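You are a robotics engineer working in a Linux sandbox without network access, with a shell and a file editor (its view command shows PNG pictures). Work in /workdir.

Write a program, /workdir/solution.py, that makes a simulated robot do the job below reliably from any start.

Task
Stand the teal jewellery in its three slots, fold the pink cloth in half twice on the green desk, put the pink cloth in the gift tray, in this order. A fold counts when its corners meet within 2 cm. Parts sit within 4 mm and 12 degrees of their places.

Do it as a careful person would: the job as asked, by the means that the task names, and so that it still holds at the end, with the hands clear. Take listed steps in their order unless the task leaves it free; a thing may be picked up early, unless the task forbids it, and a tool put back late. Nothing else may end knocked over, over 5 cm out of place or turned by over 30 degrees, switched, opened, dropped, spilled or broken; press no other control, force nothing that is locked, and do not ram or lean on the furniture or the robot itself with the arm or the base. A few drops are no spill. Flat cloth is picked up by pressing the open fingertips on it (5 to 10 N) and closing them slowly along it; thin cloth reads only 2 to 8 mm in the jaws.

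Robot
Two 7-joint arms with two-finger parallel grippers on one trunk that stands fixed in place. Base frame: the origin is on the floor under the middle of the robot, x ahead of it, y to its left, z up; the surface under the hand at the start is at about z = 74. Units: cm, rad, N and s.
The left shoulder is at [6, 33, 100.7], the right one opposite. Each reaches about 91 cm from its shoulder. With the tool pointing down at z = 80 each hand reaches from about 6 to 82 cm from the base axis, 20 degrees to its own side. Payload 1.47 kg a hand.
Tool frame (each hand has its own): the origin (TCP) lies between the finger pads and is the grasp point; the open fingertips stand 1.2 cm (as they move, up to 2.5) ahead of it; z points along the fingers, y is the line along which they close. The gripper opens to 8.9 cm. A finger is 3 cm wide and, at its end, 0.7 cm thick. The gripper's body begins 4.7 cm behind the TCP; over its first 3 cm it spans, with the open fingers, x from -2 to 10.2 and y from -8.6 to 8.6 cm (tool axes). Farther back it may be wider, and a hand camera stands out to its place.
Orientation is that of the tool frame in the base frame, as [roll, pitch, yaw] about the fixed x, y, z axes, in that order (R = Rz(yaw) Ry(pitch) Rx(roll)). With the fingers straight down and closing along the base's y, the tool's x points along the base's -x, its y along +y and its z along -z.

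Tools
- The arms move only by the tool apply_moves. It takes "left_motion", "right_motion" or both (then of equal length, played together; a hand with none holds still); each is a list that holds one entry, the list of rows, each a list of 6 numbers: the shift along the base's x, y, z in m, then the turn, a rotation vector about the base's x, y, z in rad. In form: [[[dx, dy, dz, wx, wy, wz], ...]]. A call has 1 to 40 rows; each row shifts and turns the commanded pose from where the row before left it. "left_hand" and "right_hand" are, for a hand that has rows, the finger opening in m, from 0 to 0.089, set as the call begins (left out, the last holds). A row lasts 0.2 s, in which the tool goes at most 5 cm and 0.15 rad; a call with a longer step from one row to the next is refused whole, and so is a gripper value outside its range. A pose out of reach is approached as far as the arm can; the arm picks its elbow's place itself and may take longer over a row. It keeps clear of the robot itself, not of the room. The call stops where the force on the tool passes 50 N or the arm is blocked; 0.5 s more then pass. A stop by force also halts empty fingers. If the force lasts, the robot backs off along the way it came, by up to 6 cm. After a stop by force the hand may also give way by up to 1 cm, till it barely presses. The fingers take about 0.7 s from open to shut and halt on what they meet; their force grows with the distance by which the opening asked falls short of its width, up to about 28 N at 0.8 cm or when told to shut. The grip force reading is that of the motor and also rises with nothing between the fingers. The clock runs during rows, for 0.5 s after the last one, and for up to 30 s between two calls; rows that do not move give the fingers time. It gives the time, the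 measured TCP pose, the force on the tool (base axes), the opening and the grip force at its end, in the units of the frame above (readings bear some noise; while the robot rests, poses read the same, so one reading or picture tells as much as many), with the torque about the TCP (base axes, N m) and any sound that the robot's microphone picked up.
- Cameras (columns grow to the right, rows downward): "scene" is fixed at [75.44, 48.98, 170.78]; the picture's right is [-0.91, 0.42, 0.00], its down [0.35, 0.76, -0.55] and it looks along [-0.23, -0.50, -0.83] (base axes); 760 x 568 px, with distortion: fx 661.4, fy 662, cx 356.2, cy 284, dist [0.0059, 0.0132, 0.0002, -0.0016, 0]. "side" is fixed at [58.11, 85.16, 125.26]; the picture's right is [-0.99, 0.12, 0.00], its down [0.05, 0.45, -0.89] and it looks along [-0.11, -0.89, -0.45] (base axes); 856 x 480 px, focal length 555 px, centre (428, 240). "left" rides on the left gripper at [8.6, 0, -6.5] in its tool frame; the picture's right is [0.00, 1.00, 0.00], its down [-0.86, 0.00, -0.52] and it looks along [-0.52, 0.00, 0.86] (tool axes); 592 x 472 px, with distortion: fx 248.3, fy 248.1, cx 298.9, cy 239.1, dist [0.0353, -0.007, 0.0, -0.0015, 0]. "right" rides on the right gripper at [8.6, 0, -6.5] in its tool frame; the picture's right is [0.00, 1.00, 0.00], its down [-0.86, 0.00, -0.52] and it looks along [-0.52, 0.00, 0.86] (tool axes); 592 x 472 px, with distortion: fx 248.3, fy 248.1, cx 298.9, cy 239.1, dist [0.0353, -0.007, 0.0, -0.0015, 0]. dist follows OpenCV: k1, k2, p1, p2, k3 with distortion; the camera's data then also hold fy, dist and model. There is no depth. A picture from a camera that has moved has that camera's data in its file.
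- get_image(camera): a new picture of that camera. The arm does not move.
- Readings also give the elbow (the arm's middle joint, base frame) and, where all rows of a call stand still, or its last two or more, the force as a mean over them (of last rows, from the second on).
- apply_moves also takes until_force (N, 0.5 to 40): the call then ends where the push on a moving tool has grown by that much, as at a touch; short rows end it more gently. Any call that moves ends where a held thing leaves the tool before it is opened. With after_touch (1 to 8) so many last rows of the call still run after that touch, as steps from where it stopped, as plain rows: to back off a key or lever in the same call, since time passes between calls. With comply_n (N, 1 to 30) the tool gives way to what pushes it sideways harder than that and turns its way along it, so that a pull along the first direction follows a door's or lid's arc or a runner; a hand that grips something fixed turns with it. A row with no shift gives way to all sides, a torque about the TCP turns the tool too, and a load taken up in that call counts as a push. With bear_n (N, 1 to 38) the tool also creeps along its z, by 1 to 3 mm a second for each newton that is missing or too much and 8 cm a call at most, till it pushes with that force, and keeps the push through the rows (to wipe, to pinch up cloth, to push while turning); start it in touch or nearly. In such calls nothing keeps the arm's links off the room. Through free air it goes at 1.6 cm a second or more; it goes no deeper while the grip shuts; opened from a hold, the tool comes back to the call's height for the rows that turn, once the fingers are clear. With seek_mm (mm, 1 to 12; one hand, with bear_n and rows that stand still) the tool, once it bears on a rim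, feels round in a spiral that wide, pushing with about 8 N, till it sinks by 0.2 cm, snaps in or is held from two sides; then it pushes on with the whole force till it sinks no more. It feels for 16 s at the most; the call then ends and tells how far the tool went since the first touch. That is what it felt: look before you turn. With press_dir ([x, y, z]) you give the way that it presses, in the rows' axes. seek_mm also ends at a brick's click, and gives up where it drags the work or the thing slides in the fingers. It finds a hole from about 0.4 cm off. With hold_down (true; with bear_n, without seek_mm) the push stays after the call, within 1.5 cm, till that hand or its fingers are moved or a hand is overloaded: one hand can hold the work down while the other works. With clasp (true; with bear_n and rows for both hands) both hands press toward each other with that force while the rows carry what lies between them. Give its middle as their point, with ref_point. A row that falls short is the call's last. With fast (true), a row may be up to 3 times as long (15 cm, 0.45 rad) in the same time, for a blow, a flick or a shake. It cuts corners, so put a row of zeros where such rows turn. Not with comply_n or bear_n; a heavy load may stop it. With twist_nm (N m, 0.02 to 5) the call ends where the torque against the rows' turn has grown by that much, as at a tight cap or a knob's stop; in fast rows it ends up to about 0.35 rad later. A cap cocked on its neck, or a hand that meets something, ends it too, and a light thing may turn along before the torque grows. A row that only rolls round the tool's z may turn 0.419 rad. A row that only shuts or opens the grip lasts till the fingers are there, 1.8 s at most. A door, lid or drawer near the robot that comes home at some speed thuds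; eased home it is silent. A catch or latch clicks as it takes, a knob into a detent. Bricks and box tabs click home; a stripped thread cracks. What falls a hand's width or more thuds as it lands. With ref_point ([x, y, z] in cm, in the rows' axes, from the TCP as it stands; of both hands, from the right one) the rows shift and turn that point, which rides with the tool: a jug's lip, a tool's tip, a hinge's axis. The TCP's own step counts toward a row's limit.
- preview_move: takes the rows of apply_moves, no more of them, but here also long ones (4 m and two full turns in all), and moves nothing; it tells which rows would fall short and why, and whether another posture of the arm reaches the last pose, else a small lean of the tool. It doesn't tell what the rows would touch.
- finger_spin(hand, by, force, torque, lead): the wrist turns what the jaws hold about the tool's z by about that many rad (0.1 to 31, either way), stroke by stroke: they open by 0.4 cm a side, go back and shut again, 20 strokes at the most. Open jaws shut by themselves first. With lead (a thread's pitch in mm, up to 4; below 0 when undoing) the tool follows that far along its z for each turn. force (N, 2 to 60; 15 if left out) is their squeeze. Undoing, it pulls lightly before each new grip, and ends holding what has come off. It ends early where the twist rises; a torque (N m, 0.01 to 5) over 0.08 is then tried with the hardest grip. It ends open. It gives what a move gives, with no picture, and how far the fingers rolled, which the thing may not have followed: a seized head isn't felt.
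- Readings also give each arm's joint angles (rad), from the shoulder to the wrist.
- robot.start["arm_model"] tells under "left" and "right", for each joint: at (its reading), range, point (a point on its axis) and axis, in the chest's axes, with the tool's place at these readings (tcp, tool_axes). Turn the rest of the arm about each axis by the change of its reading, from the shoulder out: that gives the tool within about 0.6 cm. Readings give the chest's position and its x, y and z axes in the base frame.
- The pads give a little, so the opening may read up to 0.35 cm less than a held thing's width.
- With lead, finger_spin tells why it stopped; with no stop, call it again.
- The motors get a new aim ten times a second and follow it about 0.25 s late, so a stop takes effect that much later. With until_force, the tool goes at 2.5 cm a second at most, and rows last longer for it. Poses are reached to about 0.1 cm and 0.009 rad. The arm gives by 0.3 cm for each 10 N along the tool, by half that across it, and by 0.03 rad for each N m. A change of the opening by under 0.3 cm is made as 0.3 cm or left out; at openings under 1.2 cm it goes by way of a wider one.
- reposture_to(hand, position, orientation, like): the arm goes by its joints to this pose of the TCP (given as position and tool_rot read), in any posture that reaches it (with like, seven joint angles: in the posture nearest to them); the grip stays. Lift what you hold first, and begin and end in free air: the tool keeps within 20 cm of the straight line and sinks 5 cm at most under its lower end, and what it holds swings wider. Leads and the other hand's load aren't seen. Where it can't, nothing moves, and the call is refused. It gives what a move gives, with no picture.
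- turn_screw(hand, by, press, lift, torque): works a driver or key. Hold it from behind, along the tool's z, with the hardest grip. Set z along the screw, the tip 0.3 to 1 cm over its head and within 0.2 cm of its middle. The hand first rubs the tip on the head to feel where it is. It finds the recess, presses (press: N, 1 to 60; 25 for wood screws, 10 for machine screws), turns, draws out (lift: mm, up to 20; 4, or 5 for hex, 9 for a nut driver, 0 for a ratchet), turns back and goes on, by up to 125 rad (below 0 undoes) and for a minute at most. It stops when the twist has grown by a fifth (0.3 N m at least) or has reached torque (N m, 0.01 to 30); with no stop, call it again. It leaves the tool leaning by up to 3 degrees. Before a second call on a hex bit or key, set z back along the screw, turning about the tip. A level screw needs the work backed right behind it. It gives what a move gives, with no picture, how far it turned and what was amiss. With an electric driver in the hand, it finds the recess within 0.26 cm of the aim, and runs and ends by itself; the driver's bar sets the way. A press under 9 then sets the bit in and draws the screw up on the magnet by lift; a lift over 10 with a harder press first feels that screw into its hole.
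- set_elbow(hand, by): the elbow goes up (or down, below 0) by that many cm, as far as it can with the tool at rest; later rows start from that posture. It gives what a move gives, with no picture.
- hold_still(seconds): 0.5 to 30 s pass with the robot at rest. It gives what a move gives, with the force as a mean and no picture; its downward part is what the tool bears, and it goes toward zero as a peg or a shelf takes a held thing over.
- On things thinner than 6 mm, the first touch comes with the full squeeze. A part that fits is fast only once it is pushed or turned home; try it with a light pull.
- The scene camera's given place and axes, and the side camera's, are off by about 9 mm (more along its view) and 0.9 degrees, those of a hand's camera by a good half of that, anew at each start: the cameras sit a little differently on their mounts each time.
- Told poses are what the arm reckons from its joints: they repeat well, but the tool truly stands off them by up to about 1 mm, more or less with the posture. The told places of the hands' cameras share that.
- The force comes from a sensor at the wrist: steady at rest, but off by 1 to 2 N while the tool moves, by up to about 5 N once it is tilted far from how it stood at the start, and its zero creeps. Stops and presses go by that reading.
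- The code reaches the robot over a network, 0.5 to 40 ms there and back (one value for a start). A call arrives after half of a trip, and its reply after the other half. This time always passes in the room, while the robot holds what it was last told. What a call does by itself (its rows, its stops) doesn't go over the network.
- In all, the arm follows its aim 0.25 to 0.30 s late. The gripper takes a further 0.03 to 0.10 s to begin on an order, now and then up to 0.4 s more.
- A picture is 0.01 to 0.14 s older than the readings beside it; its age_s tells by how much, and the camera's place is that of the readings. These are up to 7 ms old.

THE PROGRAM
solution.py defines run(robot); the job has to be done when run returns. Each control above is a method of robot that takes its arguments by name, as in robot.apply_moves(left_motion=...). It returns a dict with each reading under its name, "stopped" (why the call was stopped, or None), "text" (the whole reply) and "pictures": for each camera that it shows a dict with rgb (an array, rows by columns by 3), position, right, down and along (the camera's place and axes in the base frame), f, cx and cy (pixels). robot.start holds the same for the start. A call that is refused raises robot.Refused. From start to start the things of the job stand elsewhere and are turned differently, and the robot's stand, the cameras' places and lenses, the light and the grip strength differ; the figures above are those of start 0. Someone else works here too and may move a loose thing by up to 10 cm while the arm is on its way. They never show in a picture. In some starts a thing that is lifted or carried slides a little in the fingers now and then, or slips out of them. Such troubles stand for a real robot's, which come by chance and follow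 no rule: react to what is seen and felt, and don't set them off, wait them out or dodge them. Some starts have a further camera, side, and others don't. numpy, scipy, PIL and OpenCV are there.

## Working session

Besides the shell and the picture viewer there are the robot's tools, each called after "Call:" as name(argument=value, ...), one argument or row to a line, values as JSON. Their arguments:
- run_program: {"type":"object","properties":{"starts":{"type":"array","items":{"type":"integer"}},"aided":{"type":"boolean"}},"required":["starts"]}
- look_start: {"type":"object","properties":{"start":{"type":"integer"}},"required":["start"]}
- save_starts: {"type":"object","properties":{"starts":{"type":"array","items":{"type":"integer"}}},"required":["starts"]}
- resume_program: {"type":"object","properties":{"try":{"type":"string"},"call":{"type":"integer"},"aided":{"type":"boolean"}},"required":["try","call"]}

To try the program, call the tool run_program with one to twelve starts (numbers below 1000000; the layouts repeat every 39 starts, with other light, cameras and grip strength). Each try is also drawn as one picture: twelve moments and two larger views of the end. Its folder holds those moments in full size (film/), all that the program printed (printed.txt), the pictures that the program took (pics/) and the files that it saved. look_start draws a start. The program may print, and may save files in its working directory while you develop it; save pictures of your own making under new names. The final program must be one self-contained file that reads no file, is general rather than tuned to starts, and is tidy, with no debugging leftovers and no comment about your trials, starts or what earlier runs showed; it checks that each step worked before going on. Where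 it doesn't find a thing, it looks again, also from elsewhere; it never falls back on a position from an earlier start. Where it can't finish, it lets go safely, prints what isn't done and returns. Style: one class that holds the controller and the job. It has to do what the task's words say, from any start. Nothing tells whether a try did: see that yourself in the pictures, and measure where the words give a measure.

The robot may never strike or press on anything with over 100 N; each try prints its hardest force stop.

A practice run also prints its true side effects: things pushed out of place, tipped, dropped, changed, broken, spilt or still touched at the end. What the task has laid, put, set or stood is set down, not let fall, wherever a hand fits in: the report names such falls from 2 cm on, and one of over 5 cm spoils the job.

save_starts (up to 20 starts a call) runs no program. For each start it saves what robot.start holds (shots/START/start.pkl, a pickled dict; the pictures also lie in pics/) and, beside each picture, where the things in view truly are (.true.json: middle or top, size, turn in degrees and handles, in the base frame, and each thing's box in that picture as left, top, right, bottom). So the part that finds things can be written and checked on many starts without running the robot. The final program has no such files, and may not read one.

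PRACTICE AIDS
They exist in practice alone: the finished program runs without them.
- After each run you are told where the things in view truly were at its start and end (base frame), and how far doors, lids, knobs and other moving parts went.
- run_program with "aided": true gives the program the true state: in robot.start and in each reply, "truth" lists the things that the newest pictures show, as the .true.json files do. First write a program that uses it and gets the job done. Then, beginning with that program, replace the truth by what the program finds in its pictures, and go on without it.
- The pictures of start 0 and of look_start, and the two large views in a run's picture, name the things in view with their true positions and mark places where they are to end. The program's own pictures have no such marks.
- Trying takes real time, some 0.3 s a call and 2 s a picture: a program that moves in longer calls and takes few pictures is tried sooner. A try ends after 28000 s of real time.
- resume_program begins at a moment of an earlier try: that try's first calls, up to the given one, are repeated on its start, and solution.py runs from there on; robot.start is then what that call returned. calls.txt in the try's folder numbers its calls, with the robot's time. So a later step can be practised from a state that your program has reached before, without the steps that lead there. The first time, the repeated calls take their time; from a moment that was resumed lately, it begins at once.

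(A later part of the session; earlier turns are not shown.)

```bash
cd /workdir; sed -n 1,330p dev/part_cloth.py
```

```text
    # -------------------------------------------------------- seeing the cloth

    def bench(self):
        """The middle of the front edge of the desk's free part."""
        desk = self.pose["desk"]
        taken = max(place(self.pose[name], np.array([(-x, y, 0), (x, y, 0), (x, -y, 0), (-x, -y, 0)]))[:, 1].max()
                    for name, (x, y) in (("tray", TRAY_HALF), ("rest", REST_HALF)))
        return np.array([desk[0] - DESK_HALF[0], min(max(taken + 22, 0), desk[1] + DESK_HALF[1] - 17), DESK_Z])

    def cloth_outline(self, views, z=DESK_Z + 0.2):
        """The outline of the cloth as all the views show it, as evenly spaced points going anticlockwise, or None."""
        desk, cell = self.pose["desk"], 0.125
        low, high = desk[:2] - DESK_HALF - 4, desk[:2] + DESK_HALF + 4
        pink, other = False, False
        for view in views:
            _, here, free = self.from_above(view, low, high, cell, z, "pink", "free")
            pink, other = pink | here & free, other | ~here & free
        contours = cv2.findContours(grow(grow(pink & ~other, 3), -3).astype(np.uint8), cv2.RETR_EXTERNAL,
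                                    cv2.CHAIN_APPROX_NONE)[0]
        contour = max(contours, key=cv2.contourArea, default=None)
        if contour is None or cv2.contourArea(contour) * cell ** 2 < 30:
            return None
        points = gaussian_filter1d(low + contour[:, 0, ::-1] * cell, 1.5, axis=0, mode="wrap")
        way = np.r_[0, np.cumsum(np.linalg.norm(np.diff(points, axis=0), axis=1))]
        even = np.arange(0, way[-1], 0.2)
        return np.c_[np.interp(even, way, points[:, 0]), np.interp(even, way, points[:, 1]), np.full(len(even), z)]

    def look_at_cloth(self):
        """The cloth's outline, looked for on the free part of the desk first."""
        bench = self.bench()
        for left, right in ((14, -14), (14, -40), (26, -55)):
            goals = {hand: (bench + [10, aside, 30], tool(0, np.radians(32))) for hand, aside in zip(SIDE, (left, right))}
            self.travel(goals, width=OPEN)
            for hand in SIDE:
                if self.twisted(hand):
                    self.unwind(hand, *goals[hand])
            outline = self.cloth_outline([self.picture(hand) for hand in SIDE])
            if outline is not None and outline[:, 1].mean() > bench[1] + right - 12:
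                return outline
        raise RuntimeError("the cloth was not found")

    @staticmethod
    def tips(outline):
        """Where an outline juts out, each with the direction inward and how much it looks like a corner of the cloth."""
        def bend(points):
            before, after = (heading((np.roll(outline, by, 0) - outline).T) for by in (points, -points))
            return (before - after) % (2 * np.pi), after

        (angles, onward), (fine, _) = bend(14), bend(5)
        merits = np.linalg.norm(outline - outline.mean(0), axis=1) / 5 - 1.7 * fine
        return [dict(point=outline[i], along=0.2 * i, merit=merits[i], inward=unit(onward[i] + angles[i] / 2))
                for i in np.flatnonzero((angles == minimum_filter1d(angles, 21, mode="wrap")) & (angles < 2.4))]

    @staticmethod
    def quadrangle(outline):
        """The corners at which the four sides of an outline would meet, anticlockwise from the near left one."""
        corners = np.c_[cv2.boxPoints(cv2.minAreaRect(np.float32(outline[:, :2]))), np.full(4, DESK_Z)]
        corners = corners[np.argsort((heading((corners - corners.mean(0)).T) - np.pi / 2) % (2 * np.pi))]
        for _ in range(2):
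            lines = []
            for start, end in zip(corners, np.roll(corners, -1, 0)):
                along, inward, _ = unplace((*start[:2], heading(end - start)), outline).T
                length = np.linalg.norm(end - start)
                side = (abs(along - length / 2) < 0.4 * length) & (inward < np.ptp(inward) / 4)
                points = outline[side] if side.sum() > 5 else np.array([start, end])
                dx, dy, x, y = cv2.fitLine(np.float32(points[:, :2]), cv2.DIST_L12, 0, 0.01, 0.01).ravel()
                lines.append(np.cross([x, y, 1], [x + dx, y + dy, 1]))
            meetings = np.cross(np.roll(lines, 1, 0), lines)
            corners[:, :2] = meetings[:, :2] / meetings[:, 2:]
        return corners

    def measure(self, outline, folds):
        """How much longer the outline's sides are than with so many folds, and how blunt its corners are."""
        corners = self.quadrangle(outline)
        excess = np.linalg.norm(np.roll(corners, -1, 0) - corners, axis=1) - np.tile(FOLDED[folds], 2)
        return excess, np.linalg.norm(corners[:, None] - outline, axis=2).min(1)

    def neat(self, outline, folds):
        """Whether an outline is that of the cloth lying flat, folded so many times with its corners together."""
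        excess, blunt = self.measure(outline, folds)
        self.note("NEAT", folds, excess, blunt)
        return excess.min() > -1.6 and excess.max() < 1.6 and blunt.max() < (1.25 if folds == 0 else 1.8)

    # -------------------------------------------------------- holding the cloth

    def leaning(self, hand, point, facing, toward=None, swing=0 * UP, most=70):
        """The tool pose with its fingertips at a point and swung as wished, leaning on `toward` as its reach asks."""
        toward = bearing(hand, point) if toward is None else toward
        swings = (swing + tilt * unit(toward) for tilt in np.radians(range(0, most + 1, 5)))
        options = (tool(facing, np.linalg.norm(swing), heading(swing)) for swing in swings)
        axes = max(options, key=lambda axes: min(self.spare(hand, point - TIP * axes[:, 2], axes, 4), 2.5))
        return point - TIP * axes[:, 2], axes

    def unhindered(self, position, axes, opening):
        """Whether the hand, with its fingertips on the cloth, is over the desk and clear of what stands there."""
        tips = position + np.array([(x, y * opening / 2, TIP) for x in (-FINGER, FINGER) for y in (-1, 0, 1)]) @ axes.T
        body = position + hull(opening) @ axes.T
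        return (self.on_desk(tips, 0.3).all() and (tips[:, 2] - self.ground(None, tips, 1.3)).min() > -1
                and (body[:, 2] - self.ground(None, body, 3)).min() > 0.5)

    def plan_pinch(self, hand, point, facing, lean=0, freedom=(0, 20, -20, 40, -40, 60, -60)):
        """A tool pose that pinches a point with both fingers alike, facing as nearly as it can as wished, or None."""
        point = at(point, self.ground(None, point[None])[0])
        for facing in facing + np.radians(freedom):
            toward = facing if np.cos(facing - bearing(hand, point)) > 0 else facing + np.pi
            pose = tips_on(point, self.leaning(hand, point, facing, toward, lean * unit(facing), 35)[1])
            if self.spare(hand, *pose, 5) > 0.8 and self.unhindered(*pose, 5):
                return pose
        return None

    def fingertips(self, hand):
        return self.position(hand) + TIP * self.axes(hand)[:, 2]

    def holding(self, hands=SIDE):
        return [hand for hand in hands if 0.11 < self.opening(hand) < 1.8]

    def press(self, poses, push):
        """Lower the fingertips onto the cloth and bear on it; the options that keep the push up."""
        self.move({hand: [(p + 0.2 * UP, axes)] for hand, (p, axes) in poses.items()}, step=0.5, until_force=3)
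        pressing = dict(bear_n=push, press_dir=[0, 0, -1])
        self.grip(poses, None, **pressing)
        return pressing

    def hover(self, poses, height, **options):
        """Bring the hands to a height above tool poses; true if they get there."""
        self.move({hand: [(p + height * UP, axes)] for hand, (p, axes) in poses.items()}, step=2.5, **options)
        return all(self.arrived(hand, p + height * UP, 0.8) for hand, (p, _) in poses.items())

    def pinch(self, poses, opening, push):
        """Press the open fingertips on the cloth, shut them along it and lift a little; the hands that hold it."""
        middle = np.mean([p for p, _ in poses.values()], 0)
        wide = {hand: (p + 9 * UP + 4 * (len(poses) - 1) * unit(heading(p - middle)), axes)
                for hand, (p, axes) in poses.items()}
        self.travel(wide, width=opening)
        self.hover(poses, 5)
        if self.hover(poses, 1.2):
            self.grip(poses, 0, rows=1, **self.press(poses, push))
        self.move({hand: [(at(self.position(hand), p[2] + 2.5), None)] for hand, (p, _) in poses.items()}, step=0.8)
        return self.holding(poses)

    def smooth_out(self, poses, outward):
        """Bear on the cloth and slide each hand's outer finger along it, which draws ridges flat."""
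        pressing = self.press(poses, 4)
        drifts = {hand: 2.4 * np.sign(axes[:, 1] @ outward[hand]) * axes[:, 1] for hand, (_, axes) in poses.items()}
        self.move({hand: [(self.position(hand) + at(drift, 0), None)] for hand, drift in drifts.items()},
                  step=0.8, width=5, **pressing)
        self.move({hand: [(self.position(hand) + 7 * UP, None)] for hand in poses}, step=2.5)

    def carry(self, path, grips, **options):
        """Move the hands' middle through points, each hand at its (offset, facing); true if they keep the cloth."""
        self.move({hand: [self.leaning(hand, point + offset, facing) for point in path]
                   for hand, (offset, facing) in grips.items()}, **options)
        return self.holding(grips) == list(grips)

    def pair_paths(self, stations, trail=0):
        """Tool paths that carry both hands as one to the first station (middle, way ahead), and on through the rest."""
        left, right = (self.fingertips(hand) for hand in SIDE)
        middle, ahead = (left + right) / 2, wrap(heading(left - right) - np.pi / 2)
        first = zip(np.linspace(at(middle, stations[0][0][2]), stations[0][0], 7), np.linspace(ahead, stations[0][1], 7))
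        stations, paths = [*first, *stations[1:]], {hand: [] for hand in SIDE}
        for hand in SIDE:
            swing, facing = swing_and_facing(self.axes(hand))
            for k, (point, way) in enumerate(stations):
                turned = turn(UP * (way - ahead))
                lean = turned @ np.cross(UP, swing) - trail * min(k / 6, 1) * unit(way)
                tips = point + turned @ (self.fingertips(hand) - middle)
                paths[hand].append(self.leaning(hand, tips, facing + way - ahead, swing=lean))
        return {hand: path[:7] for hand, path in paths.items()}, {hand: path[7:] for hand, path in paths.items()}

    # ------------------------------------------------------ spreading the cloth

    def plan_pair(self, spots, grips):
        """Poses that pinch two spots with the hands clear of each other, from grips of (outward turn, lean), or None."""
        line = heading(spots["left"] - spots["right"])
        ahead = wrap(line - np.pi / 2)
        if abs(ahead) > 1.9:
            return None
        options = [[(rank, pose) for rank, (outward, lean) in enumerate(np.radians(grips))
                    for pose in [self.plan_pinch(hand, spots[hand], ahead + SIDE[hand] * outward, lean, [0])] if pose]
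                   for hand in SIDE]
        across = np.array([unit(line + aside) for aside in np.radians([-60, -30, 0, 30, 60])]).T
        for pair in sorted(product(*options), key=lambda pair: pair[0][0] + pair[1][0]):
            left, right = ((position + hull(4.4) @ axes.T) @ across for _, (position, axes) in pair)
            if (left.min(0) - right.max(0)).max() > 1.8:
                return {hand: pose for hand, (_, pose) in zip(SIDE, pair)}
        return None

    def choose_pair(self, outline, held):
        """The tool poses for the two tips that are most likely the ends of one hem, or None."""
        options, round_trip = [], 0.2 * len(outline)
        for left, right in permutations(self.tips(outline), 2):
            between = abs(left["along"] - right["along"])
            score = left["merit"] + right["merit"] - 0.4 * max(min(between, round_trip - between) - 30, 0)
            score += 0.8 * (np.cross(left["point"] - right["point"], outline.mean(0) - right["point"])[2] > 0)
            score -= 3 * sum(all(min(np.linalg.norm(tip["point"] - p) for p in places) < 6 for tip in (left, right))
                             for places in held if len(places) == 2)
            options.append((score + self.chance.normal(0, 0.4), left, right))
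        grips = [(0, 0), (30, 0), (-30, 0), (60, 0), (90, 0), (-60, 0), (-90, 0), (70, -20), (90, -20)]
        self.V["deep"] = depth = self.chance.choice([3.4, 4.8])
        for score, *pair in sorted(options, key=lambda option: -option[0]):
            poses = self.plan_pair({hand: tip["point"] + depth * tip["inward"] for hand, tip in zip(SIDE, pair)}, grips)
            if poses:
                self.note("pair", score, depth, *(tip["point"][:2] for tip in pair))
                return poses
        return None

    def choose_hem(self, outline):
        """The tool poses that pinch a ridge along one hem of the nearly flat cloth, sparing its corners, or None."""
        corners = self.quadrangle(outline)
        grips = [(90, 0), (-90, 0), (75, 0), (105, 0), (-75, 0), (-105, 0)]
        for first in self.chance.permutation([1, 2, 3]):
            right, left, left_foot, right_foot = np.roll(corners, -first, 0)
            line = unit(heading(left - right))
            poses = self.plan_pair(dict(left=left - 2.3 * line + 4.9 * unit(heading(left_foot - left)),
                                        right=right + 2.3 * line + 4.9 * unit(heading(right_foot - right))), grips)
            if poses:
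                self.note("hem", first)
                return poses
        return None

    def choose_spot(self, outline):
        """The tool pose for the tip that juts out farthest, or else for any spot within the outline."""
        middle = outline.mean(0)
        tips = sorted(self.tips(outline), key=lambda tip: self.chance.normal(0, 0.3) - tip["merit"])
        spots = [tip["point"] + 3.4 * tip["inward"] for tip in tips]
        spots += [middle + way * (point - middle) for way in (0.3, 0.6, 0.8) for point in outline[::15]]
        for spot in spots:
            for hand in sorted(SIDE, key=lambda hand: np.linalg.norm(spot - SHOULDER[hand])):
                pose = self.plan_pinch(hand, spot, bearing(hand, spot))
                if pose:
                    return {hand: pose}
        raise RuntimeError("the cloth is out of reach")

    def lay_out(self, grips, path, end):
        """Draw the hanging cloth along a path, then down to `end`, and smooth it out there."""
        ends = ({hand: self.plan_pinch(hand, end - [back, aside, 0] + narrow * offset, facing)
                 for hand, (offset, facing) in grips.items()}
                for narrow in (1, 0.8) for back in range(0, 15, 2) for aside in (0, 2, -2))
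        poses = next((poses for poses in ends if None not in poses.values()), None)
        if poses is None:
            raise RuntimeError("there is no room to spread the cloth")
        end = np.mean([at(p + TIP * axes[:, 2], DESK_Z) for p, axes in poses.values()], 0)
        if self.carry(path[:1], grips, step=2.5):
            self.call("hold_still", seconds=0.5)
            self.peek()
            back = unit(heading(path[-1] - end))
            if self.carry([*path[1:], end + 3 * back + 2.5 * UP], grips, step=2):
                self.hover(poses, 1.2)
                self.smooth_out(poses, {hand: offset - 12 * back for hand, (offset, _) in grips.items()})

    def spread_by_one(self, hand):
        """Let the cloth hang from one hand and lay it out across the free part of the desk."""
        bench, other = self.bench(), "left" if hand == "right" else "right"
        self.grip([other], 4, rows=1)
        self.travel({other: (HOME[other] + [0, 8 * SIDE[other], 0], tool(0))})
        start = at((min(bench[0] + 37, 79), bench[1] + 2 + 12 * SIDE[hand]), DESK_Z)
        end = at((max(bench[0] + 6, 36), bench[1] - 14 * SIDE[hand]), DESK_Z)
        grips = {hand: (0 * UP, swing_and_facing(self.axes(hand))[1])}
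        if self.carry([at(self.fingertips(hand), DESK_Z + height) for height in (15, 40)], grips, step=3):
            self.lay_out(grips, [start + gone * (end - start) + height * UP
                                 for gone, height in ((0, 39), (0.15, 22), (0.5, 7))], end)

    def spread_by_two(self, middle, length):
        """Lift the cloth in both hands, pull it taut between them and lay it out; `length` of it hangs below them.

        Cloth that trails behind the hands is drawn over the desk's front edge, which combs its hem straight.
        Cloth that trails beyond them is drawn toward the robot, gently enough for the hem to land unrolled.
        """
        left, right = (self.fingertips(hand) for hand in SIDE)
        bench, span = self.bench(), np.linalg.norm(left - right)
        if np.cross(left - right, middle - right)[2] > 0:
            high, *path, end = bench + np.array([(10, 0, length + 4), (-1.5, 0, length + 1), (-1.5, 0, 13), (10, 0, 9),
                                                 (length + 4.5, 0, 0)])
        else:
            start, end = (at((x, bench[1]), DESK_Z) for x in (min(bench[0] + 41, 87), max(bench[0] + 4.5, 31)))
            high = bench + [25, 0, 31]
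            path = start + np.array([(0, 0, 26), (0, 0, 23.3), (-8, 0, 21.4), (-15, 0, 19.5), (-21, 0, 15.5)])
        self.move(self.pair_paths([(high, 0)])[0], step=3)
        if len(self.holding()) < 2:
            return
        slack = self.move({hand: [(self.position(hand) + [0, SIDE[hand] * (40 - span) / 2, 0], None)] for hand in SIDE},
                          step=0.25, until_force=2.5)
        span = (self.fingertips("left") - self.fingertips("right"))[1] - 0.8
        self.note("span", span, self.force("left"), self.force("right"))
        if slack or span < 15:
            self.grip([min(SIDE, key=self.opening)], 4)
        if len(self.holding()) == 2:
            self.lay_out({hand: (np.array([0, SIDE[hand] * span / 2, 0]), swing_and_facing(self.axes(hand))[1])
                          for hand in SIDE}, path, end)

    def spread(self, outline, held, stuck):
        """Take the cloth by its likeliest corners, or if stuck by one, and lay it out anew; where it was let go."""
        hem = not stuck and self.shown(outline) > 0.8 and self.chance.random() < 0.6 and self.choose_hem(outline)
        poses = hem or not stuck and self.choose_pair(outline, held) or self.choose_spot(outline)
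        self.go_home(*(hand for hand in SIDE if hand not in poses))
        hands = self.pinch(poses, 4 if hem else 4.6, 8)
        for hand, (position, axes) in poses.items():
            if hand not in hands:
                self.pinch({hand: (position + 0.8 * unit(heading(outline.mean(0) - position)), axes)}, 5, 12)
        if len(self.holding(poses)) == 2:
            self.spread_by_two(outline.mean(0), 22.5 if hem else 26.5)
        if len(self.holding(poses)) == 1:
            self.spread_by_one(*self.holding(poses))
        return [at(self.fingertips(hand), DESK_Z) for hand in poses]

    def mend(self, outline, blunt):
        """Roll out the corners that are turned under, by pressing their arches down and inward."""
        corners = self.quadrangle(outline)
        for corner, lacking in zip(corners, blunt):
            inward = unit(heading(corners.mean(0) - corner))
            for hand in sorted(SIDE, key=lambda hand: np.linalg.norm(corner - SHOULDER[hand])) * int(lacking > 1.1):
                facing = nearest_facing(inward, bearing(hand, corner))
                pose = self.plan_pinch(hand, corner + (lacking + 1.5) * inward, facing)
                if pose:
                    self.go_home(*(other for other in SIDE if other != hand))
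                    path = [(pose[0] - back * inward + height * UP, pose[1])
                            for back, height in ((3, 7), (3, 2.4), (1.8, 1.6), (0.8, 1.1), (0, 0.4))]
                    self.travel({hand: path[0]}, width=0.3)
                    self.go(hand, *path[1:], step=1)
                    self.peek()
                    self.smooth_out({hand: pose}, {hand: -inward})
                    break

    @staticmethod
    def shown(outline):
        return cv2.contourArea(np.float32(outline[:, :2])) / CLOTH ** 2

    def flatten(self, outline):
        """Lay the cloth out over and over till it lies open and flat; its outline."""
```

```bash
cd /workdir; sed -n 330,444p dev/part_cloth.py; cat dev/part_tail.py; cat dev/part_debug.py
```

```text
        """Lay the cloth out over and over till it lies open and flat; its outline."""
        held, best, stalls, mended = [], 0, 0, False
        while not self.neat(outline, 0):
            shown, (excess, blunt) = self.shown(outline), self.measure(outline, 0)
            mended = not mended and shown > 0.92 and excess.min() > -2.2 and 1.1 < blunt.max() < 2.6
            if mended:
                self.note("mend", blunt)
                self.mend(outline, blunt)
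            else:
                best, stalls = (shown, 0) if shown > best + 0.07 else (best, stalls + 1)
                stuck = stalls >= (3 if best < 0.75 else 7)
                held, best = [self.spread(outline, held, stuck)], 0 if stuck else best
            outline = self.look_at_cloth()
        return outline

    # -------------------------------------------------------- folding the cloth

    def draw_down(self, approach, paths, way, beyond):
        """Bring the hanging cloth into place, draw it down along tool paths, let go and brush its crease flat."""
        self.move(approach, step=2.5)
        self.call("hold_still", seconds=0.5)
        self.peek()
        self.move(paths, step=1.8)
        self.peek()
        self.grip(paths, 2.3)
        self.move({hand: [(self.position(hand) + beyond * unit(way) + step, None)
                          for step in (0, 5 * UP, [0, 6 * SIDE[hand] * (len(paths) - 1), 12])] for hand in paths}, step=1.8)

    def pinch_across(self, corners, grips, opening, push):
        """Pinch the middles of the left and right sides, each hand at its (inset, facing, lean); None if out of reach."""
        ends = dict(left=(corners[0] + corners[3]) / 2, right=(corners[1] + corners[2]) / 2)
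        line = unit(heading(ends["left"] - ends["right"]))
        poses = {hand: self.plan_pinch(hand, ends[hand] - SIDE[hand] * inset * line, heading(facing * line), lean,
                                       (0, 10, -10, 20, -20)) for hand, (inset, facing, lean) in grips.items()}
        return None if None in poses.values() else self.pinch(poses, opening, push)

    def first_fold(self, corners):
        """Lift the cloth by the middles of two hems, turn it a quarter and draw it down to the right, doubled."""
        hands = self.pinch_across(corners, dict(left=(2.3, 1, 0), right=(2.3, 1, 0)), 4, 7)
        if hands == list(SIDE):
            end, way = self.bench() + [17, -13, 0], -np.pi / 2
            stations = [(end + [0, left, height], way)
                        for left, height in ((26, 15.3), (17, 11.8), (12, 8.3), (4, 2), (0, 1.2))]
            self.draw_down(*self.pair_paths(stations, np.radians(self.V["trail"])), way, 4)
        return hands is not None

    def second_fold(self, corners):
        """Lift the strip by the middles of its long sides and draw it over the desk's front edge, doubled."""
        V = self.V
        hands = self.pinch_across(corners, dict(left=(V["il"], 1, V["ll"]), right=(V["ir"], -1, V["lr"])), V["w"], V["f"])
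        if hands == list(SIDE):
            edge = self.bench() + [0, -8, 0]
            stations = [(edge + [ahead, 0, height], 0)
                        for ahead, height in ((-3.5, 15.5), (-3.5, 8), (3, 7), (11, 3), (17, V["low"]))]
            self.draw_down(*self.pair_paths(stations, 0), 0, 0)
        return hands is not None

    def plan_packing(self):
        """The best tool path over one of the tray's sides into its compartment, and the way that it goes."""
        tray, plans = self.pose["tray"], []
        for way, across, trail in product(tray[2] + [0, np.pi], (np.pi / 2, -np.pi / 2), np.radians([25, 15, 5])):
            axes = tool(way + across, trail, way + np.pi)
            path = [(place(tray, COMPARTMENT) + gone * unit(way) + height * UP - TIP * axes[:, 2], axes)
                    for gone, height in ((-13.5, 19), (-13.5, 13.5), (-8, 13), (-3, 9.5), (1, 5), (4.6, 1.2))]
            spare = min(self.spare("right", *pose, 2.3) for pose in path)
            plans.append((min(spare, 1) + trail - np.cos(way) / 20, path, way))
        return max(plans, key=lambda plan: plan[0])[1:]

    def pack(self, corners):
        """Lift the folded cloth by its last crease and draw it into the compartment; false if out of reach."""
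        V = self.V
        crease = (corners[2] + corners[3]) / 2
        body = unit(heading(corners.mean(0) - crease))
        pose = self.plan_pinch("right", crease + V["ti"] * body, heading(body) - np.pi / 2, 0, (0, 10, -10, 20, -20))
        if pose is None:
            return False
        self.go_home("left")
        self.travel({"right": (pose[0] + 7 * UP, pose[1])}, width=V["tw"])
        self.hover({"right": pose}, V["th"])
        self.grip(["right"], 0, rows=1)
        self.note("ridge", self.opening("right"))
        if self.holding(["right"]):
            here, (path, way) = self.position("right"), self.plan_packing()
            approach = [(here + 5 * body + 6 * UP, None), (at(here + 7 * body, DESK_Z + 26), None),
                        (at(path[0][0], DESK_Z + 26), path[0][1]), path[0]]
            self.draw_down({"right": approach}, {"right": path[1:]}, way, V["tb"])
        return True

    def packed(self):
        """Look whether the cloth lies folded in the tray's compartment."""
        self.grip(["right"], OPEN, rows=1)
        self.locate("tray", "right")
        target, views = place(self.pose["tray"], COMPARTMENT), []
        for facing in (-0.9, 0.9):
            self.travel({"right": self.viewpoint("right", target, bearing("right", target) + facing, 22)})
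            views.append(self.picture("right"))
        outline = self.cloth_outline(views, COMPARTMENT[2] + 0.3)
        if outline is None:
            return False
        inside = np.abs(unplace(self.pose["tray"], outline) - COMPARTMENT)[:, :2].max() < 10.1
        return self.neat(outline, 2) and inside

    def fold_and_pack(self):
        """Go from stage to stage, each time looking at the result, and start over where it is not neat."""
        folds, held = 0, []
        for _ in range(12):
            outline = self.look_at_cloth()
            folds = next((count for count in range(folds, -1, -1) if self.neat(outline, count)), None)
            if folds is None or not (self.first_fold, self.second_fold, self.pack)[folds](self.quadrangle(outline)):
                folds, held = 0, self.spread(outline, held)
            elif folds < 2:
                folds += 1
            elif self.packed():
                return
        raise RuntimeError("the cloth could not be folded neatly")
    # ------------------------------------------------------------------- job

    def let_go(self):
        """Lower whatever the hands still hold till it touches, and release it."""
        for hand in SIDE:
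            if self.opening(hand) > 0.11 and self.now[hand + "_gripper_force"] > 6:
                self.go(hand, (at(self.position(hand), DESK_Z + TIP), None), step=0.5, until_force=3)
                self.grip([hand], min(self.opening(hand) + 2, OPEN))
                self.shift(hand, 9 * UP)

    def run(self):
        try:
            self.survey()
            self.stand_jewellery()
            self.todo.pop(0)
            self.park_rest()
            self.fold_and_pack()
            self.put_back()
        except (RuntimeError, self.robot.Refused) as trouble:
            print(f"Stopped: {trouble}. Not done: {'; '.join(self.todo)}.")
            self.let_go()
        self.go_home(*SIDE)


def run(robot):
    Job(robot).run()

import pickle, time, traceback
np.set_printoptions(precision=2, suppress=True, linewidth=200)
class Dev(Job):
    def __init__(self, robot):
        super().__init__(robot); self.n = 0; self.T = {}; self.calls = 0; self.t0 = time.time()
        self.f = open('log.txt', 'w', buffering=1); self.see(robot.start)
    def see(self, o):
        if o.get('truth'): self.T.update({t['name']: t for t in o['truth']})
    def note(self, *a):
        print(f"{self.now['clock']:6.1f} #{self.calls}", *[np.round(x, 2) if isinstance(x, (float, np.ndarray)) else x for x in a], file=self.f)
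    def call(self, control, **k):
        o = super().call(control, **k); self.see(o); self.calls += 1
        hs = [h for h in SIDE if h + '_motion' in k or k.get('hand') == h]
        for h in hs:
            print(f"   {self.now['clock']:6.1f} #{self.calls} {control[:5]} {h[0]} n{len(k.get(h + '_motion', [[]])[0])}", self.position(h), 'F', self.force(h), 'w', self.opening(h), self.now[h + '_gripper_force'],
                  'q', np.array(self.now[h + '_joint angles']), (o.get('stopped') or '')[:70], *[l[:110] for l in o['text'].split('\n') if 'reach' in l or 'sound' in l or 'heard' in l or 'short' in l], file=self.f)
        return o
    def view(self, hand, shot):
        v = super().view(hand, shot); self.n += 1; v['n'] = self.n
        cv2.imwrite(f'p{self.n:03d}_{hand}.jpg', shot['rgb'][..., ::-1], [cv2.IMWRITE_JPEG_QUALITY, 92])
        state = {k: x for k, x in self.now.items() if k.startswith(('left_', 'right_', 'clock'))}
        pickle.dump(dict(shot, hand=hand, state=state, truth=dict(self.T), mount=dict(self.mount), pose=dict(self.pose), origin=dict(self.origin), calls=self.calls), open(f'p{self.n:03d}_{hand}.pkl', 'wb'))
        c = self.T.get('pink cloth')
        for nm in PIECES:
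            t = self.T.get('teal resin ' + nm)
            if t and hand == 'right' and np.linalg.norm(np.array(t['centre']) - self.position(hand)) < 7: self.note('true offset', nm, (np.array(t['centre']) - self.position(hand)) @ self.axes(hand), t['tilt'])
        self.note('pic', self.n, hand, *([c['own_corners'], c['lies_open']] if c and self.cloth_log else []))
        return v
    V = dict(trail=25, il=2.4, ll=0.0, ir=2.0, lr=-0.37, w=4, f=13, low=0.5, ti=0.3, tw=4.5, th=0.35, tb=2)
    cloth_log = False; k = 0; peeks = False
    def peek(self):
        self.note('peek', self.corners().round(1).tolist(), *[np.r_[self.fingertips(h), self.axes(h)[0, 2]] for h in self.holding()])
        if not self.peeks: return
        cam = 'side' if 'side' in self.robot.start['pictures'] else 'scene'
        self.k += 1; cv2.imwrite(f'c{self.k:02d}_{cam}.jpg', self.call('get_image', camera=cam)['pictures'][cam]['rgb'][..., ::-1])
    @staticmethod
    def area(outline): return cv2.contourArea(np.float32(outline[:, :2]))
    def corners(self): return np.array(self.T['pink cloth']['own_corners']) if 'pink cloth' in self.T else np.zeros((0, 3))
    top = None; story = []
    def px(self, p): return int((self.top_c[1] + 25 - p[1]) * 8), int((self.top_c[0] + 25 - p[0]) * 8)
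    def save_top(self): cv2.imwrite(self.top_f, self.top[..., ::-1])
    def cloth_outline(self, views, *a, **k):
        o = super().cloth_outline(views, *a, **k)
        c = self.top_c = np.array([self.pose['desk'][0], self.bench()[1] if o is None else o[:, 1].mean()])
        im = self.top = np.ascontiguousarray(self.from_above(views[0], c - 25, c + 25, 0.125, 74.2, 'rgb')[1][::-1, ::-1].clip(0, 255).astype(np.uint8))
        if o is not None:
            for p in o[::4]: cv2.circle(im, self.px(p), 0, (255, 255, 255), -1)
            for t in self.tips(o): cv2.circle(im, self.px(t['point']), 3, (255, 255, 0), 1)
            cv2.putText(im, f"{self.area(o) / CLOTH ** 2:.2f}", (330, 22), 0, 0.7, (255, 255, 255), 2)
        for i, q in enumerate(self.corners()): cv2.circle(im, self.px(q), 2, (0, 0, 255), -1); cv2.putText(im, str(i), self.px(q), 0, 0.6, (0, 0, 255), 2)
        self.k += 1; self.top_f = f'c{self.k:02d}_top.jpg'; self.save_top()
        pickle.dump(dict(outline=o, corners=self.corners(), pose=dict(self.pose), pics=[v['n'] for v in views], calls=self.calls), open(self.top_f[:-3] + 'pkl', 'wb'))
        self.note('TOP', self.k, None if o is None else self.area(o) / CLOTH ** 2, self.corners().round(1).tolist(), self.gaps() if len(self.corners()) else '')
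        self.story.append(None if o is None else round(self.area(o) / CLOTH ** 2, 2))
        return o
    def pinch(self, poses, opening, *a, **k):
        if self.top is not None:
            for h, (p, R) in poses.items():
                for sd in (-1, 1): cv2.line(self.top, *[self.px(p + R @ [x, sd * opening / 2, TIP]) for x in (-1.5, 1.5)], (0, 255, 0) if h == 'left' else (0, 255, 255), 2)
            self.save_top()
        r = super().pinch(poses, opening, *a, **k); self.note('PINCH', r, *[self.opening(h) for h in poses]); return r
    def restore(self, run):
        import glob
        P = pickle.load(open(sorted(glob.glob(f'/workdir/runs/{run}/p[0-9]*.pkl'))[-1], 'rb'))
        self.mount, self.pose, self.origin = P['mount'], P['pose'], P['origin']
    def variant(self):
        import json
        V = json.load(open('/workdir/dev/variants.json')); json.dump(V[1:], open('/workdir/dev/variants.json', 'w')); return V[0]
    def gaps(self):
        C = self.corners()[:, :2]; return [round(float(np.linalg.norm(C[i] - C[k])), 1) for i, k in ((0, 1), (1, 2), (2, 3), (3, 0), (0, 2), (1, 3))]
    def quick_start(self):
        HOLDS['rest'] = (6.0, [((4, 0, 74.4), 0), ((7, 0, 74.4), np.pi)])
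        self.survey(); self.go_home('left'); self.park_rest(); self.note('bench', self.bench())
    def calibrate(self, views):
        super().calibrate(views); self.note('mount', self.mount, self.pose)
def run(robot):
    job = Dev(robot)
    try: MAIN(job)
    except Exception: traceback.print_exc(file=job.f); print(traceback.format_exc()[-400:])
    job.note('real', time.time() - job.t0)
def MAIN(job): job.run()
```

```bash
cd /workdir; cat dev/part_head.py dev/part_motion.py; cat dev/x13.py
```

```text
"""Stand the jewellery in its slots, fold the cloth twice and lay it in the gift tray.

Lengths are in cm and angles in rad, in the base frame unless said otherwise.
The pose of a thing on the desk is (x, y, yaw).
"""
from itertools import permutations, product

import cv2
import numpy as np
from scipy.ndimage import gaussian_filter1d, minimum_filter1d
from scipy.optimize import least_squares
from scipy.spatial.transform import Rotation

UP = np.array([0.0, 0.0, 1.0])

# The robot.
SIDE = {"left": 1, "right": -1}
SHOULDER = {"left": np.array([6, 33, 100.7]), "right": np.array([6, -33, 100.7])}
HOME = {"left": np.array([34, 40, 104.0]), "right": np.array([34, -38, 104.0])}
OPEN = 8.9
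WRIST = 24.7  # from the wrist to the TCP
TIP = 2.5  # from the TCP to the tips of nearly shut fingers
FINGER = 1.5  # half of a finger's width
HAND_HULL = np.array(
    [(11.3, y, z) for y in (-2, 2) for z in (-10.3, -6.3)]
    + [(-5.5, y, z) for y in (-3, 3) for z in (-13, -8)]
    + [(5.3 * np.cos(a), 5.3 * np.sin(a), z) for a in np.arange(8) * np.pi / 4 for z in (-10, -14, -18, -22)]
)
KNUCKLES = np.array([(x, y, z) for x in (-2, 2) for y in (-1, 1) for z in (-3.5, -7.7)])
MOUNT_SPREAD = np.array([0.35, 0.35, 0.7, 0.006, 0.006, 0.006])

# The things, each in its own frame but with heights above the floor.
DESK_Z, REST_Z, INSERT_Z, RIM_Z = 74.0, 76.0, 76.42, 76.8
DESK_HALF, REST_HALF, TRAY_HALF = (25.0, 44.7), (10.5, 3.0), (10.3, 14.0)
SLOT_Y = 9.95
COMPARTMENT = (0, -3.7, 74.4)  # the middle of the tray's free floor
CLOTH = 29.2  # the side of the square cloth
FOLDED = CLOTH / np.array([(1, 1), (2, 1), (2, 2)])  # its width and depth after so many folds
PIECES = {
    "pendant": dict(radius=2.0, width=0.7, stand=(7.4, 0, 76.7), slot=7.38, slot_half=(1.98, 0.41)),
    "ring": dict(radius=1.3, width=1.0, stand=(2.1, 0, 76.5), slot=2.08, slot_half=(1.29, 0.56)),
    "bangle": dict(radius=3.8, width=2.0, stand=(-5.3, 0, 78.2), slot=-5.52, slot_half=(3.35, 1.06)),
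}

# Where the fingertips can take hold of a thing: its thickness there, then points with the tool's facing.
HOLDS = {
    "rest": (6.0, [((0, 0, 74.4), 0), ((0, 0, 74.4), np.pi)]),
    "tray": (0.4, [((x, y, 75.0), facing + flip) for flip in (0, np.pi)
                   for x, y, facing in ((10.1, -4, np.pi / 2), (-10.1, -4, np.pi / 2), (0, -13.8, 0))]),
}

# Outlines: centre, half size, height of a side seen from without and from within, colour step inward.
REDDER, BLUER, DARKER = np.array([1, -1, 0]), np.array([0, -1, 1]), -np.ones(3) / 3
OUTLINES = {
    "desk": [((0, 0), DESK_HALF, None, DESK_Z, -REDDER)],
    "rest": [((0, 0), REST_HALF, DESK_Z + 0.1, REST_Z, REDDER)],
    "tray": [((0, 0), TRAY_HALF, DESK_Z + 0.15, RIM_Z, BLUER)]
    + [((p["slot"], SLOT_Y), p["slot_half"], INSERT_Z, INSERT_Z, DARKER) for p in PIECES.values()],
}

# Looks from above: the height of the plane, then patches of centre, half size and colour.
GREEN = (150, 155, 136)
LOOKS = {
    "rest": (75.5, [((0, 0), (12.5, 5), GREEN), ((0, 0), REST_HALF, (185, 148, 100))]),
    "tray": (INSERT_Z, [((0, 0), (12, 15.7), GREEN), ((0, 0), TRAY_HALF, (78, 85, 105)),
                        ((0, SLOT_Y), (9.9, 3.7), (205, 192, 170))]
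             + [((p["slot"], SLOT_Y), p["slot_half"], (120, 110, 98)) for p in PIECES.values()]),
}


def unit(angle):
    return np.array([np.cos(angle), np.sin(angle), 0.0])


def heading(vector):
    return np.arctan2(vector[1], vector[0])


def wrap(angle):
    return (angle + np.pi) % (2 * np.pi) - np.pi


def turn(rotvec):
    return Rotation.from_rotvec(rotvec).as_matrix()


def at(point, z):
    return np.array([point[0], point[1], z], float)


def place(pose, points):
    """From a thing's frame to the base frame."""
    return np.asarray(points, float) @ turn(UP * pose[2]).T + at(pose, 0)


def unplace(pose, points):
    """From the base frame to a thing's frame."""
    return (np.asarray(points, float) - at(pose, 0)) @ turn(UP * pose[2])


def nearest_facing(axis, facing):
    """The facing next to the given one at which the fingers close along the axis."""
    return facing + wrap(2 * (heading(axis) + np.pi / 2 - facing)) / 2


def gap_to_box(pose, half, points):
    """Level distance from points to the rectangle of that pose and half size."""
    return np.linalg.norm(np.maximum(np.abs(unplace(pose, points)[..., :2]) - half, 0), axis=-1)


def tool(facing, tilt=0.0, toward=None):
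    """Tool axes with the camera on the side `facing` and the fingers swung by `tilt` in the direction `toward`."""
    swing = np.cross(unit(facing if toward is None else toward), UP) * tilt
    return turn(swing) @ turn(UP * facing) @ np.diag([1.0, -1, -1])


def tip_at(opening):
    """From the TCP to the fingertips, which swing back as they open."""
    return np.sqrt(5.5 ** 2 - (opening / 2 - 0.85) ** 2) - 3


def hull(opening):
    """The outermost points of a hand, in the tool frame."""
    return np.r_[HAND_HULL, KNUCKLES * [1, 6.5 + opening / 4, 1]]


def tips_on(point, axes):
    """The tool pose that has the lowest edge of the shut fingertips at a point."""
    return point - axes @ [np.clip(-7.5 * axes[2, 0], -FINGER, FINGER), 0, TIP], axes


def swing_and_facing(axes):
    swing = np.cross(-UP, axes[:, 2])
    size = np.linalg.norm(swing) + 1e-12
    swing *= np.arctan2(size, -axes[2, 2]) / size
    return swing, heading(turn(-swing) @ axes[:, 0])


def bearing(hand, point):
    return heading(point[:2] - SHOULDER[hand][:2])


def spare_stretch(hand, position, axes):
    """How much farther the arm could stretch."""
    to_shoulder = SHOULDER[hand] - (position - WRIST * axes[..., 2])
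    across = np.linalg.norm(np.cross(to_shoulder, axes[..., 2]), axis=-1)
    return 64.8 - np.hypot(across - 7.6, (to_shoulder * axes[..., 2]).sum(-1))


def spare_reach(hand, position, axes):
    """How much farther the arm could stretch or draw in."""
    return min(spare_stretch(hand, position, axes), np.linalg.norm(position - WRIST * axes[:, 2] - SHOULDER[hand]) - 26)


def shades(rgb):
    """Redness, blueness and brightness, of which the first two hardly change with the light."""
    red, green, blue = np.moveaxis(np.log(np.asarray(rgb, np.float32) + 5), -1, 0)
    return np.stack([red - green, blue - green, green / 4], -1)


def grow(mask, pixels):
    disc = cv2.getStructuringElement(cv2.MORPH_ELLIPSE, (2 * abs(pixels) + 1,) * 2)
    return (cv2.dilate if pixels > 0 else cv2.erode)(mask.astype(np.uint8), disc) > 0


class Job:
    def __init__(self, robot):
        self.robot = robot
        self.now = dict(robot.start)
        self.mount = {hand: np.zeros(6) for hand in SIDE}
        self.pose = {}
        self.origin = {}
        self.seated = []
        self.chance = np.random.default_rng()
        self.todo = ["stand the jewellery in its slots", "fold the cloth twice", "put the cloth in the tray"]

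    # ---------------------------------------------------------------- motion

    def call(self, control, **arguments):
        reply = getattr(self.robot, control)(**arguments)
        self.now.update(reply)
        return reply

    def position(self, hand):
        return np.array(self.now[hand + "_position"], float)

    def axes(self, hand):
        return Rotation.from_euler("xyz", self.now[hand + "_tool_rot"]).as_matrix()

    def opening(self, hand):
        return self.now[hand + "_gripper_width"]

    def force(self, hand):
        return np.array(self.now[hand + "_ft_force"], float)

    def spare_room(self, position, axes, opening):
        """How far the hand stays from the wall behind the desk and from the sill that stands out of it."""
        if "desk" not in self.pose:
            return np.full(np.shape(position)[:-1], np.inf)
        points = position[..., None, :] + hull(opening) @ np.swapaxes(axes, -1, -2)
        wall = self.pose["desk"][0] + DESK_HALF[0] - np.interp(points[..., 2], [89, 93], [0.3, 6.2])
        return (wall - points[..., 0]).min(-1)

    def spare(self, hand, position, axes, opening=OPEN, rise=0.0):
        """The least that the arm's reach and the room leave over, at a pose and on the way up from it."""
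        if abs(wrap(swing_and_facing(axes)[1] - bearing(hand, position))) > 2.6:
            return -np.inf
        return min(min(spare_reach(hand, p, axes), self.spare_room(p, axes, opening))
                   for p in (position, position + rise * UP))

    def waypoints(self, hand, path):
        """A path as rows of position, swing and facing, turning so that the wrist stays within its range."""
        position, (swing, facing) = self.position(hand), swing_and_facing(self.axes(hand))
        wound = bearing(hand, position) + SIDE[hand] * self.now[hand + "_joint angles"][6]
        keys = [np.r_[position, swing, wound + wrap(facing - wound)]]
        for position, axes in path:
            if axes is None:
                keys.append(np.r_[position, keys[-1][3:]])
            else:
                swing, facing = swing_and_facing(axes)
                straight = bearing(hand, position)
                keys.append(np.r_[position, swing, straight + wrap(facing - straight)])
        return np.array(keys)

    def rows(self, paths, step, width):
        """Rows of equal number for the hands, bent where they would come too near the wall or the end of reach."""
        keys = {hand: self.waypoints(hand, path) for hand, path in paths.items()}
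        rows = {hand: [] for hand in paths}
        for leg in range(len(next(iter(paths.values())))):
            count = max(max(np.linalg.norm(k[leg + 1, :3] - k[leg, :3]) / step,
                            np.linalg.norm(k[leg + 1, 3:] - k[leg, 3:]) / 0.13) for k in keys.values())
            count = max(int(np.ceil(count)), 1)
            while True:
                steps = {}
                for hand, k in keys.items():
                    line = np.linspace(k[leg], k[leg + 1], count + 1)
                    turns = Rotation.from_rotvec(line[:, 3:6]) * Rotation.from_rotvec(line[:, 6:] * UP)
                    first = 1 if leg == 0 else 0
                    points, axes = line[first:, :3], turns.as_matrix()[first:] * [1, -1, -1]
                    points[:, 0] += np.minimum(self.spare_room(points, axes, max(self.opening(hand), width)) - 0.7, 0)
                    outward = (points - SHOULDER[hand]) * [1, 1, 0]
                    outward /= np.linalg.norm(outward, axis=1, keepdims=True)
                    points += 1.1 * np.minimum(spare_stretch(hand, points, axes), 0)[:, None] * outward
                    steps[hand] = np.c_[np.diff(line[:, :3], axis=0) / 100, (turns[1:] * turns[:-1].inv()).as_rotvec()]
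                if all(np.linalg.norm(s.reshape(-1, 2, 3), axis=2).max(0) @ [0, 1] < 0.148
                       and np.linalg.norm(s[:, :3], axis=1).max() < 0.049 for s in steps.values()) or count > 200:
                    break
                count += 1
            for hand in rows:
                rows[hand] += steps[hand].tolist()
        return rows

    def move(self, paths, step=4.5, width=None, **options):
        """Move hands along paths of (position, axes or None); true if nothing stopped them."""
        rows = self.rows(paths, step, width or 0)
        for first in range(0, len(next(iter(rows.values()))), 40):
            arguments = dict(options)
            for hand in rows:
                arguments[hand + "_motion"] = [rows[hand][first:first + 40]]
                if width is not None:
                    arguments[hand + "_hand"] = width / 100
            if self.call("apply_moves", **arguments)["stopped"]:
                return False
        return True

    def go(self, hand, *path, **options):
        return self.move({hand: path}, **options)

    def shift(self, hand, by, **options):
        return self.go(hand, (self.position(hand) + by, None), **options)

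    def grip(self, hands, width, rows=3, **options):
        for hand in hands:
            options[hand + "_motion"] = [[[0.0] * 6] * rows]
            if width is not None:
                options[hand + "_hand"] = width / 100
        self.call("apply_moves", **options)

    def arrived(self, hand, position, within=0.5):
        return np.linalg.norm(self.position(hand) - position) < within

    def travel(self, goals, height=None, **options):
        """Bring hands to (position, axes) by way of a safe height, or of the higher end."""
        paths = {}
        for hand, (position, axes) in goals.items():
            here = self.position(hand)
            floor = max(here[2], position[2]) if height is None else height
            paths[hand] = [(at(here, max(here[2], min(floor, 90))), None),
                           (at(position, max(position[2], min(floor, 90))), axes), (position, axes)]
        self.move(paths, **options)
        return all(self.arrived(hand, goal[0]) for hand, goal in goals.items())

    def unwind(self, hand, position, axes):
        """Go by the joints to a pose in free air, in the posture with the elbow up and no twist in the arm."""
        straight, side = bearing(hand, position), SIDE[hand]
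        like = [-side * straight, 0, 0, 2, 0, 1, side * wrap(swing_and_facing(axes)[1] - straight)]
        try:
            self.call("reposture_to", hand=hand, position=position.tolist(), like=like,
                      orientation=Rotation.from_matrix(axes).as_euler("xyz").tolist())
        except self.robot.Refused:
            self.go(hand, (position, axes))

    def twisted(self, hand):
        joints = self.now[hand + "_joint angles"]
        return abs(joints[2]) > 0.8 or abs(joints[4]) > 1.5 or joints[5] < 0

    def go_home(self, *hands):
        if hands:
            self.travel({hand: (HOME[hand], tool(0)) for hand in hands})
        for hand in hands:
            if self.twisted(hand) or not self.arrived(hand, HOME[hand]):
                self.unwind(hand, HOME[hand], tool(0))

    def viewpoint(self, hand, target, facing, distance):
        """A pose whose fingers point at the target from that distance, as upright as reach and room allow."""
        toward = bearing(hand, target)
        options = [tool(facing, tilt, toward) for tilt in np.radians(np.arange(0, 51, 5))]
        axes = max(options, key=lambda a: min(self.spare(hand, target - distance * a[:, 2], a), 2.5))
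        return target - distance * axes[:, 2], axes

def rel(j):
    C = j.corners(); return f"{(C - C.mean(0))[:, :2].round(1).tolist()} z {np.round(C[:, 2] - 74, 1)} max {max(j.gaps())}"
def MAIN(j):
    v = j.variant(); j.restore(v['run']); j.V = dict(j.V, **v); j.peeks = v.get('peeks', False)
    o = pickle.load(open(f"/workdir/runs/{v['run']}/{v['top']}_top.pkl", 'rb'))['outline']
    for k in range(v['from'], v.get('to', 3)):
        r = (j.first_fold, j.second_fold, j.pack)[k](j.quadrangle(o))
        if k < 2: o = j.look_at_cloth(); ok = j.neat(o, k + 1)
        else: ok = j.packed(); print(unplace(j.pose['tray'], j.corners()).round(1)[:, :2].tolist())
        print(k, r, ok, j.gaps(), rel(j) if k else '', '#', j.calls)
```

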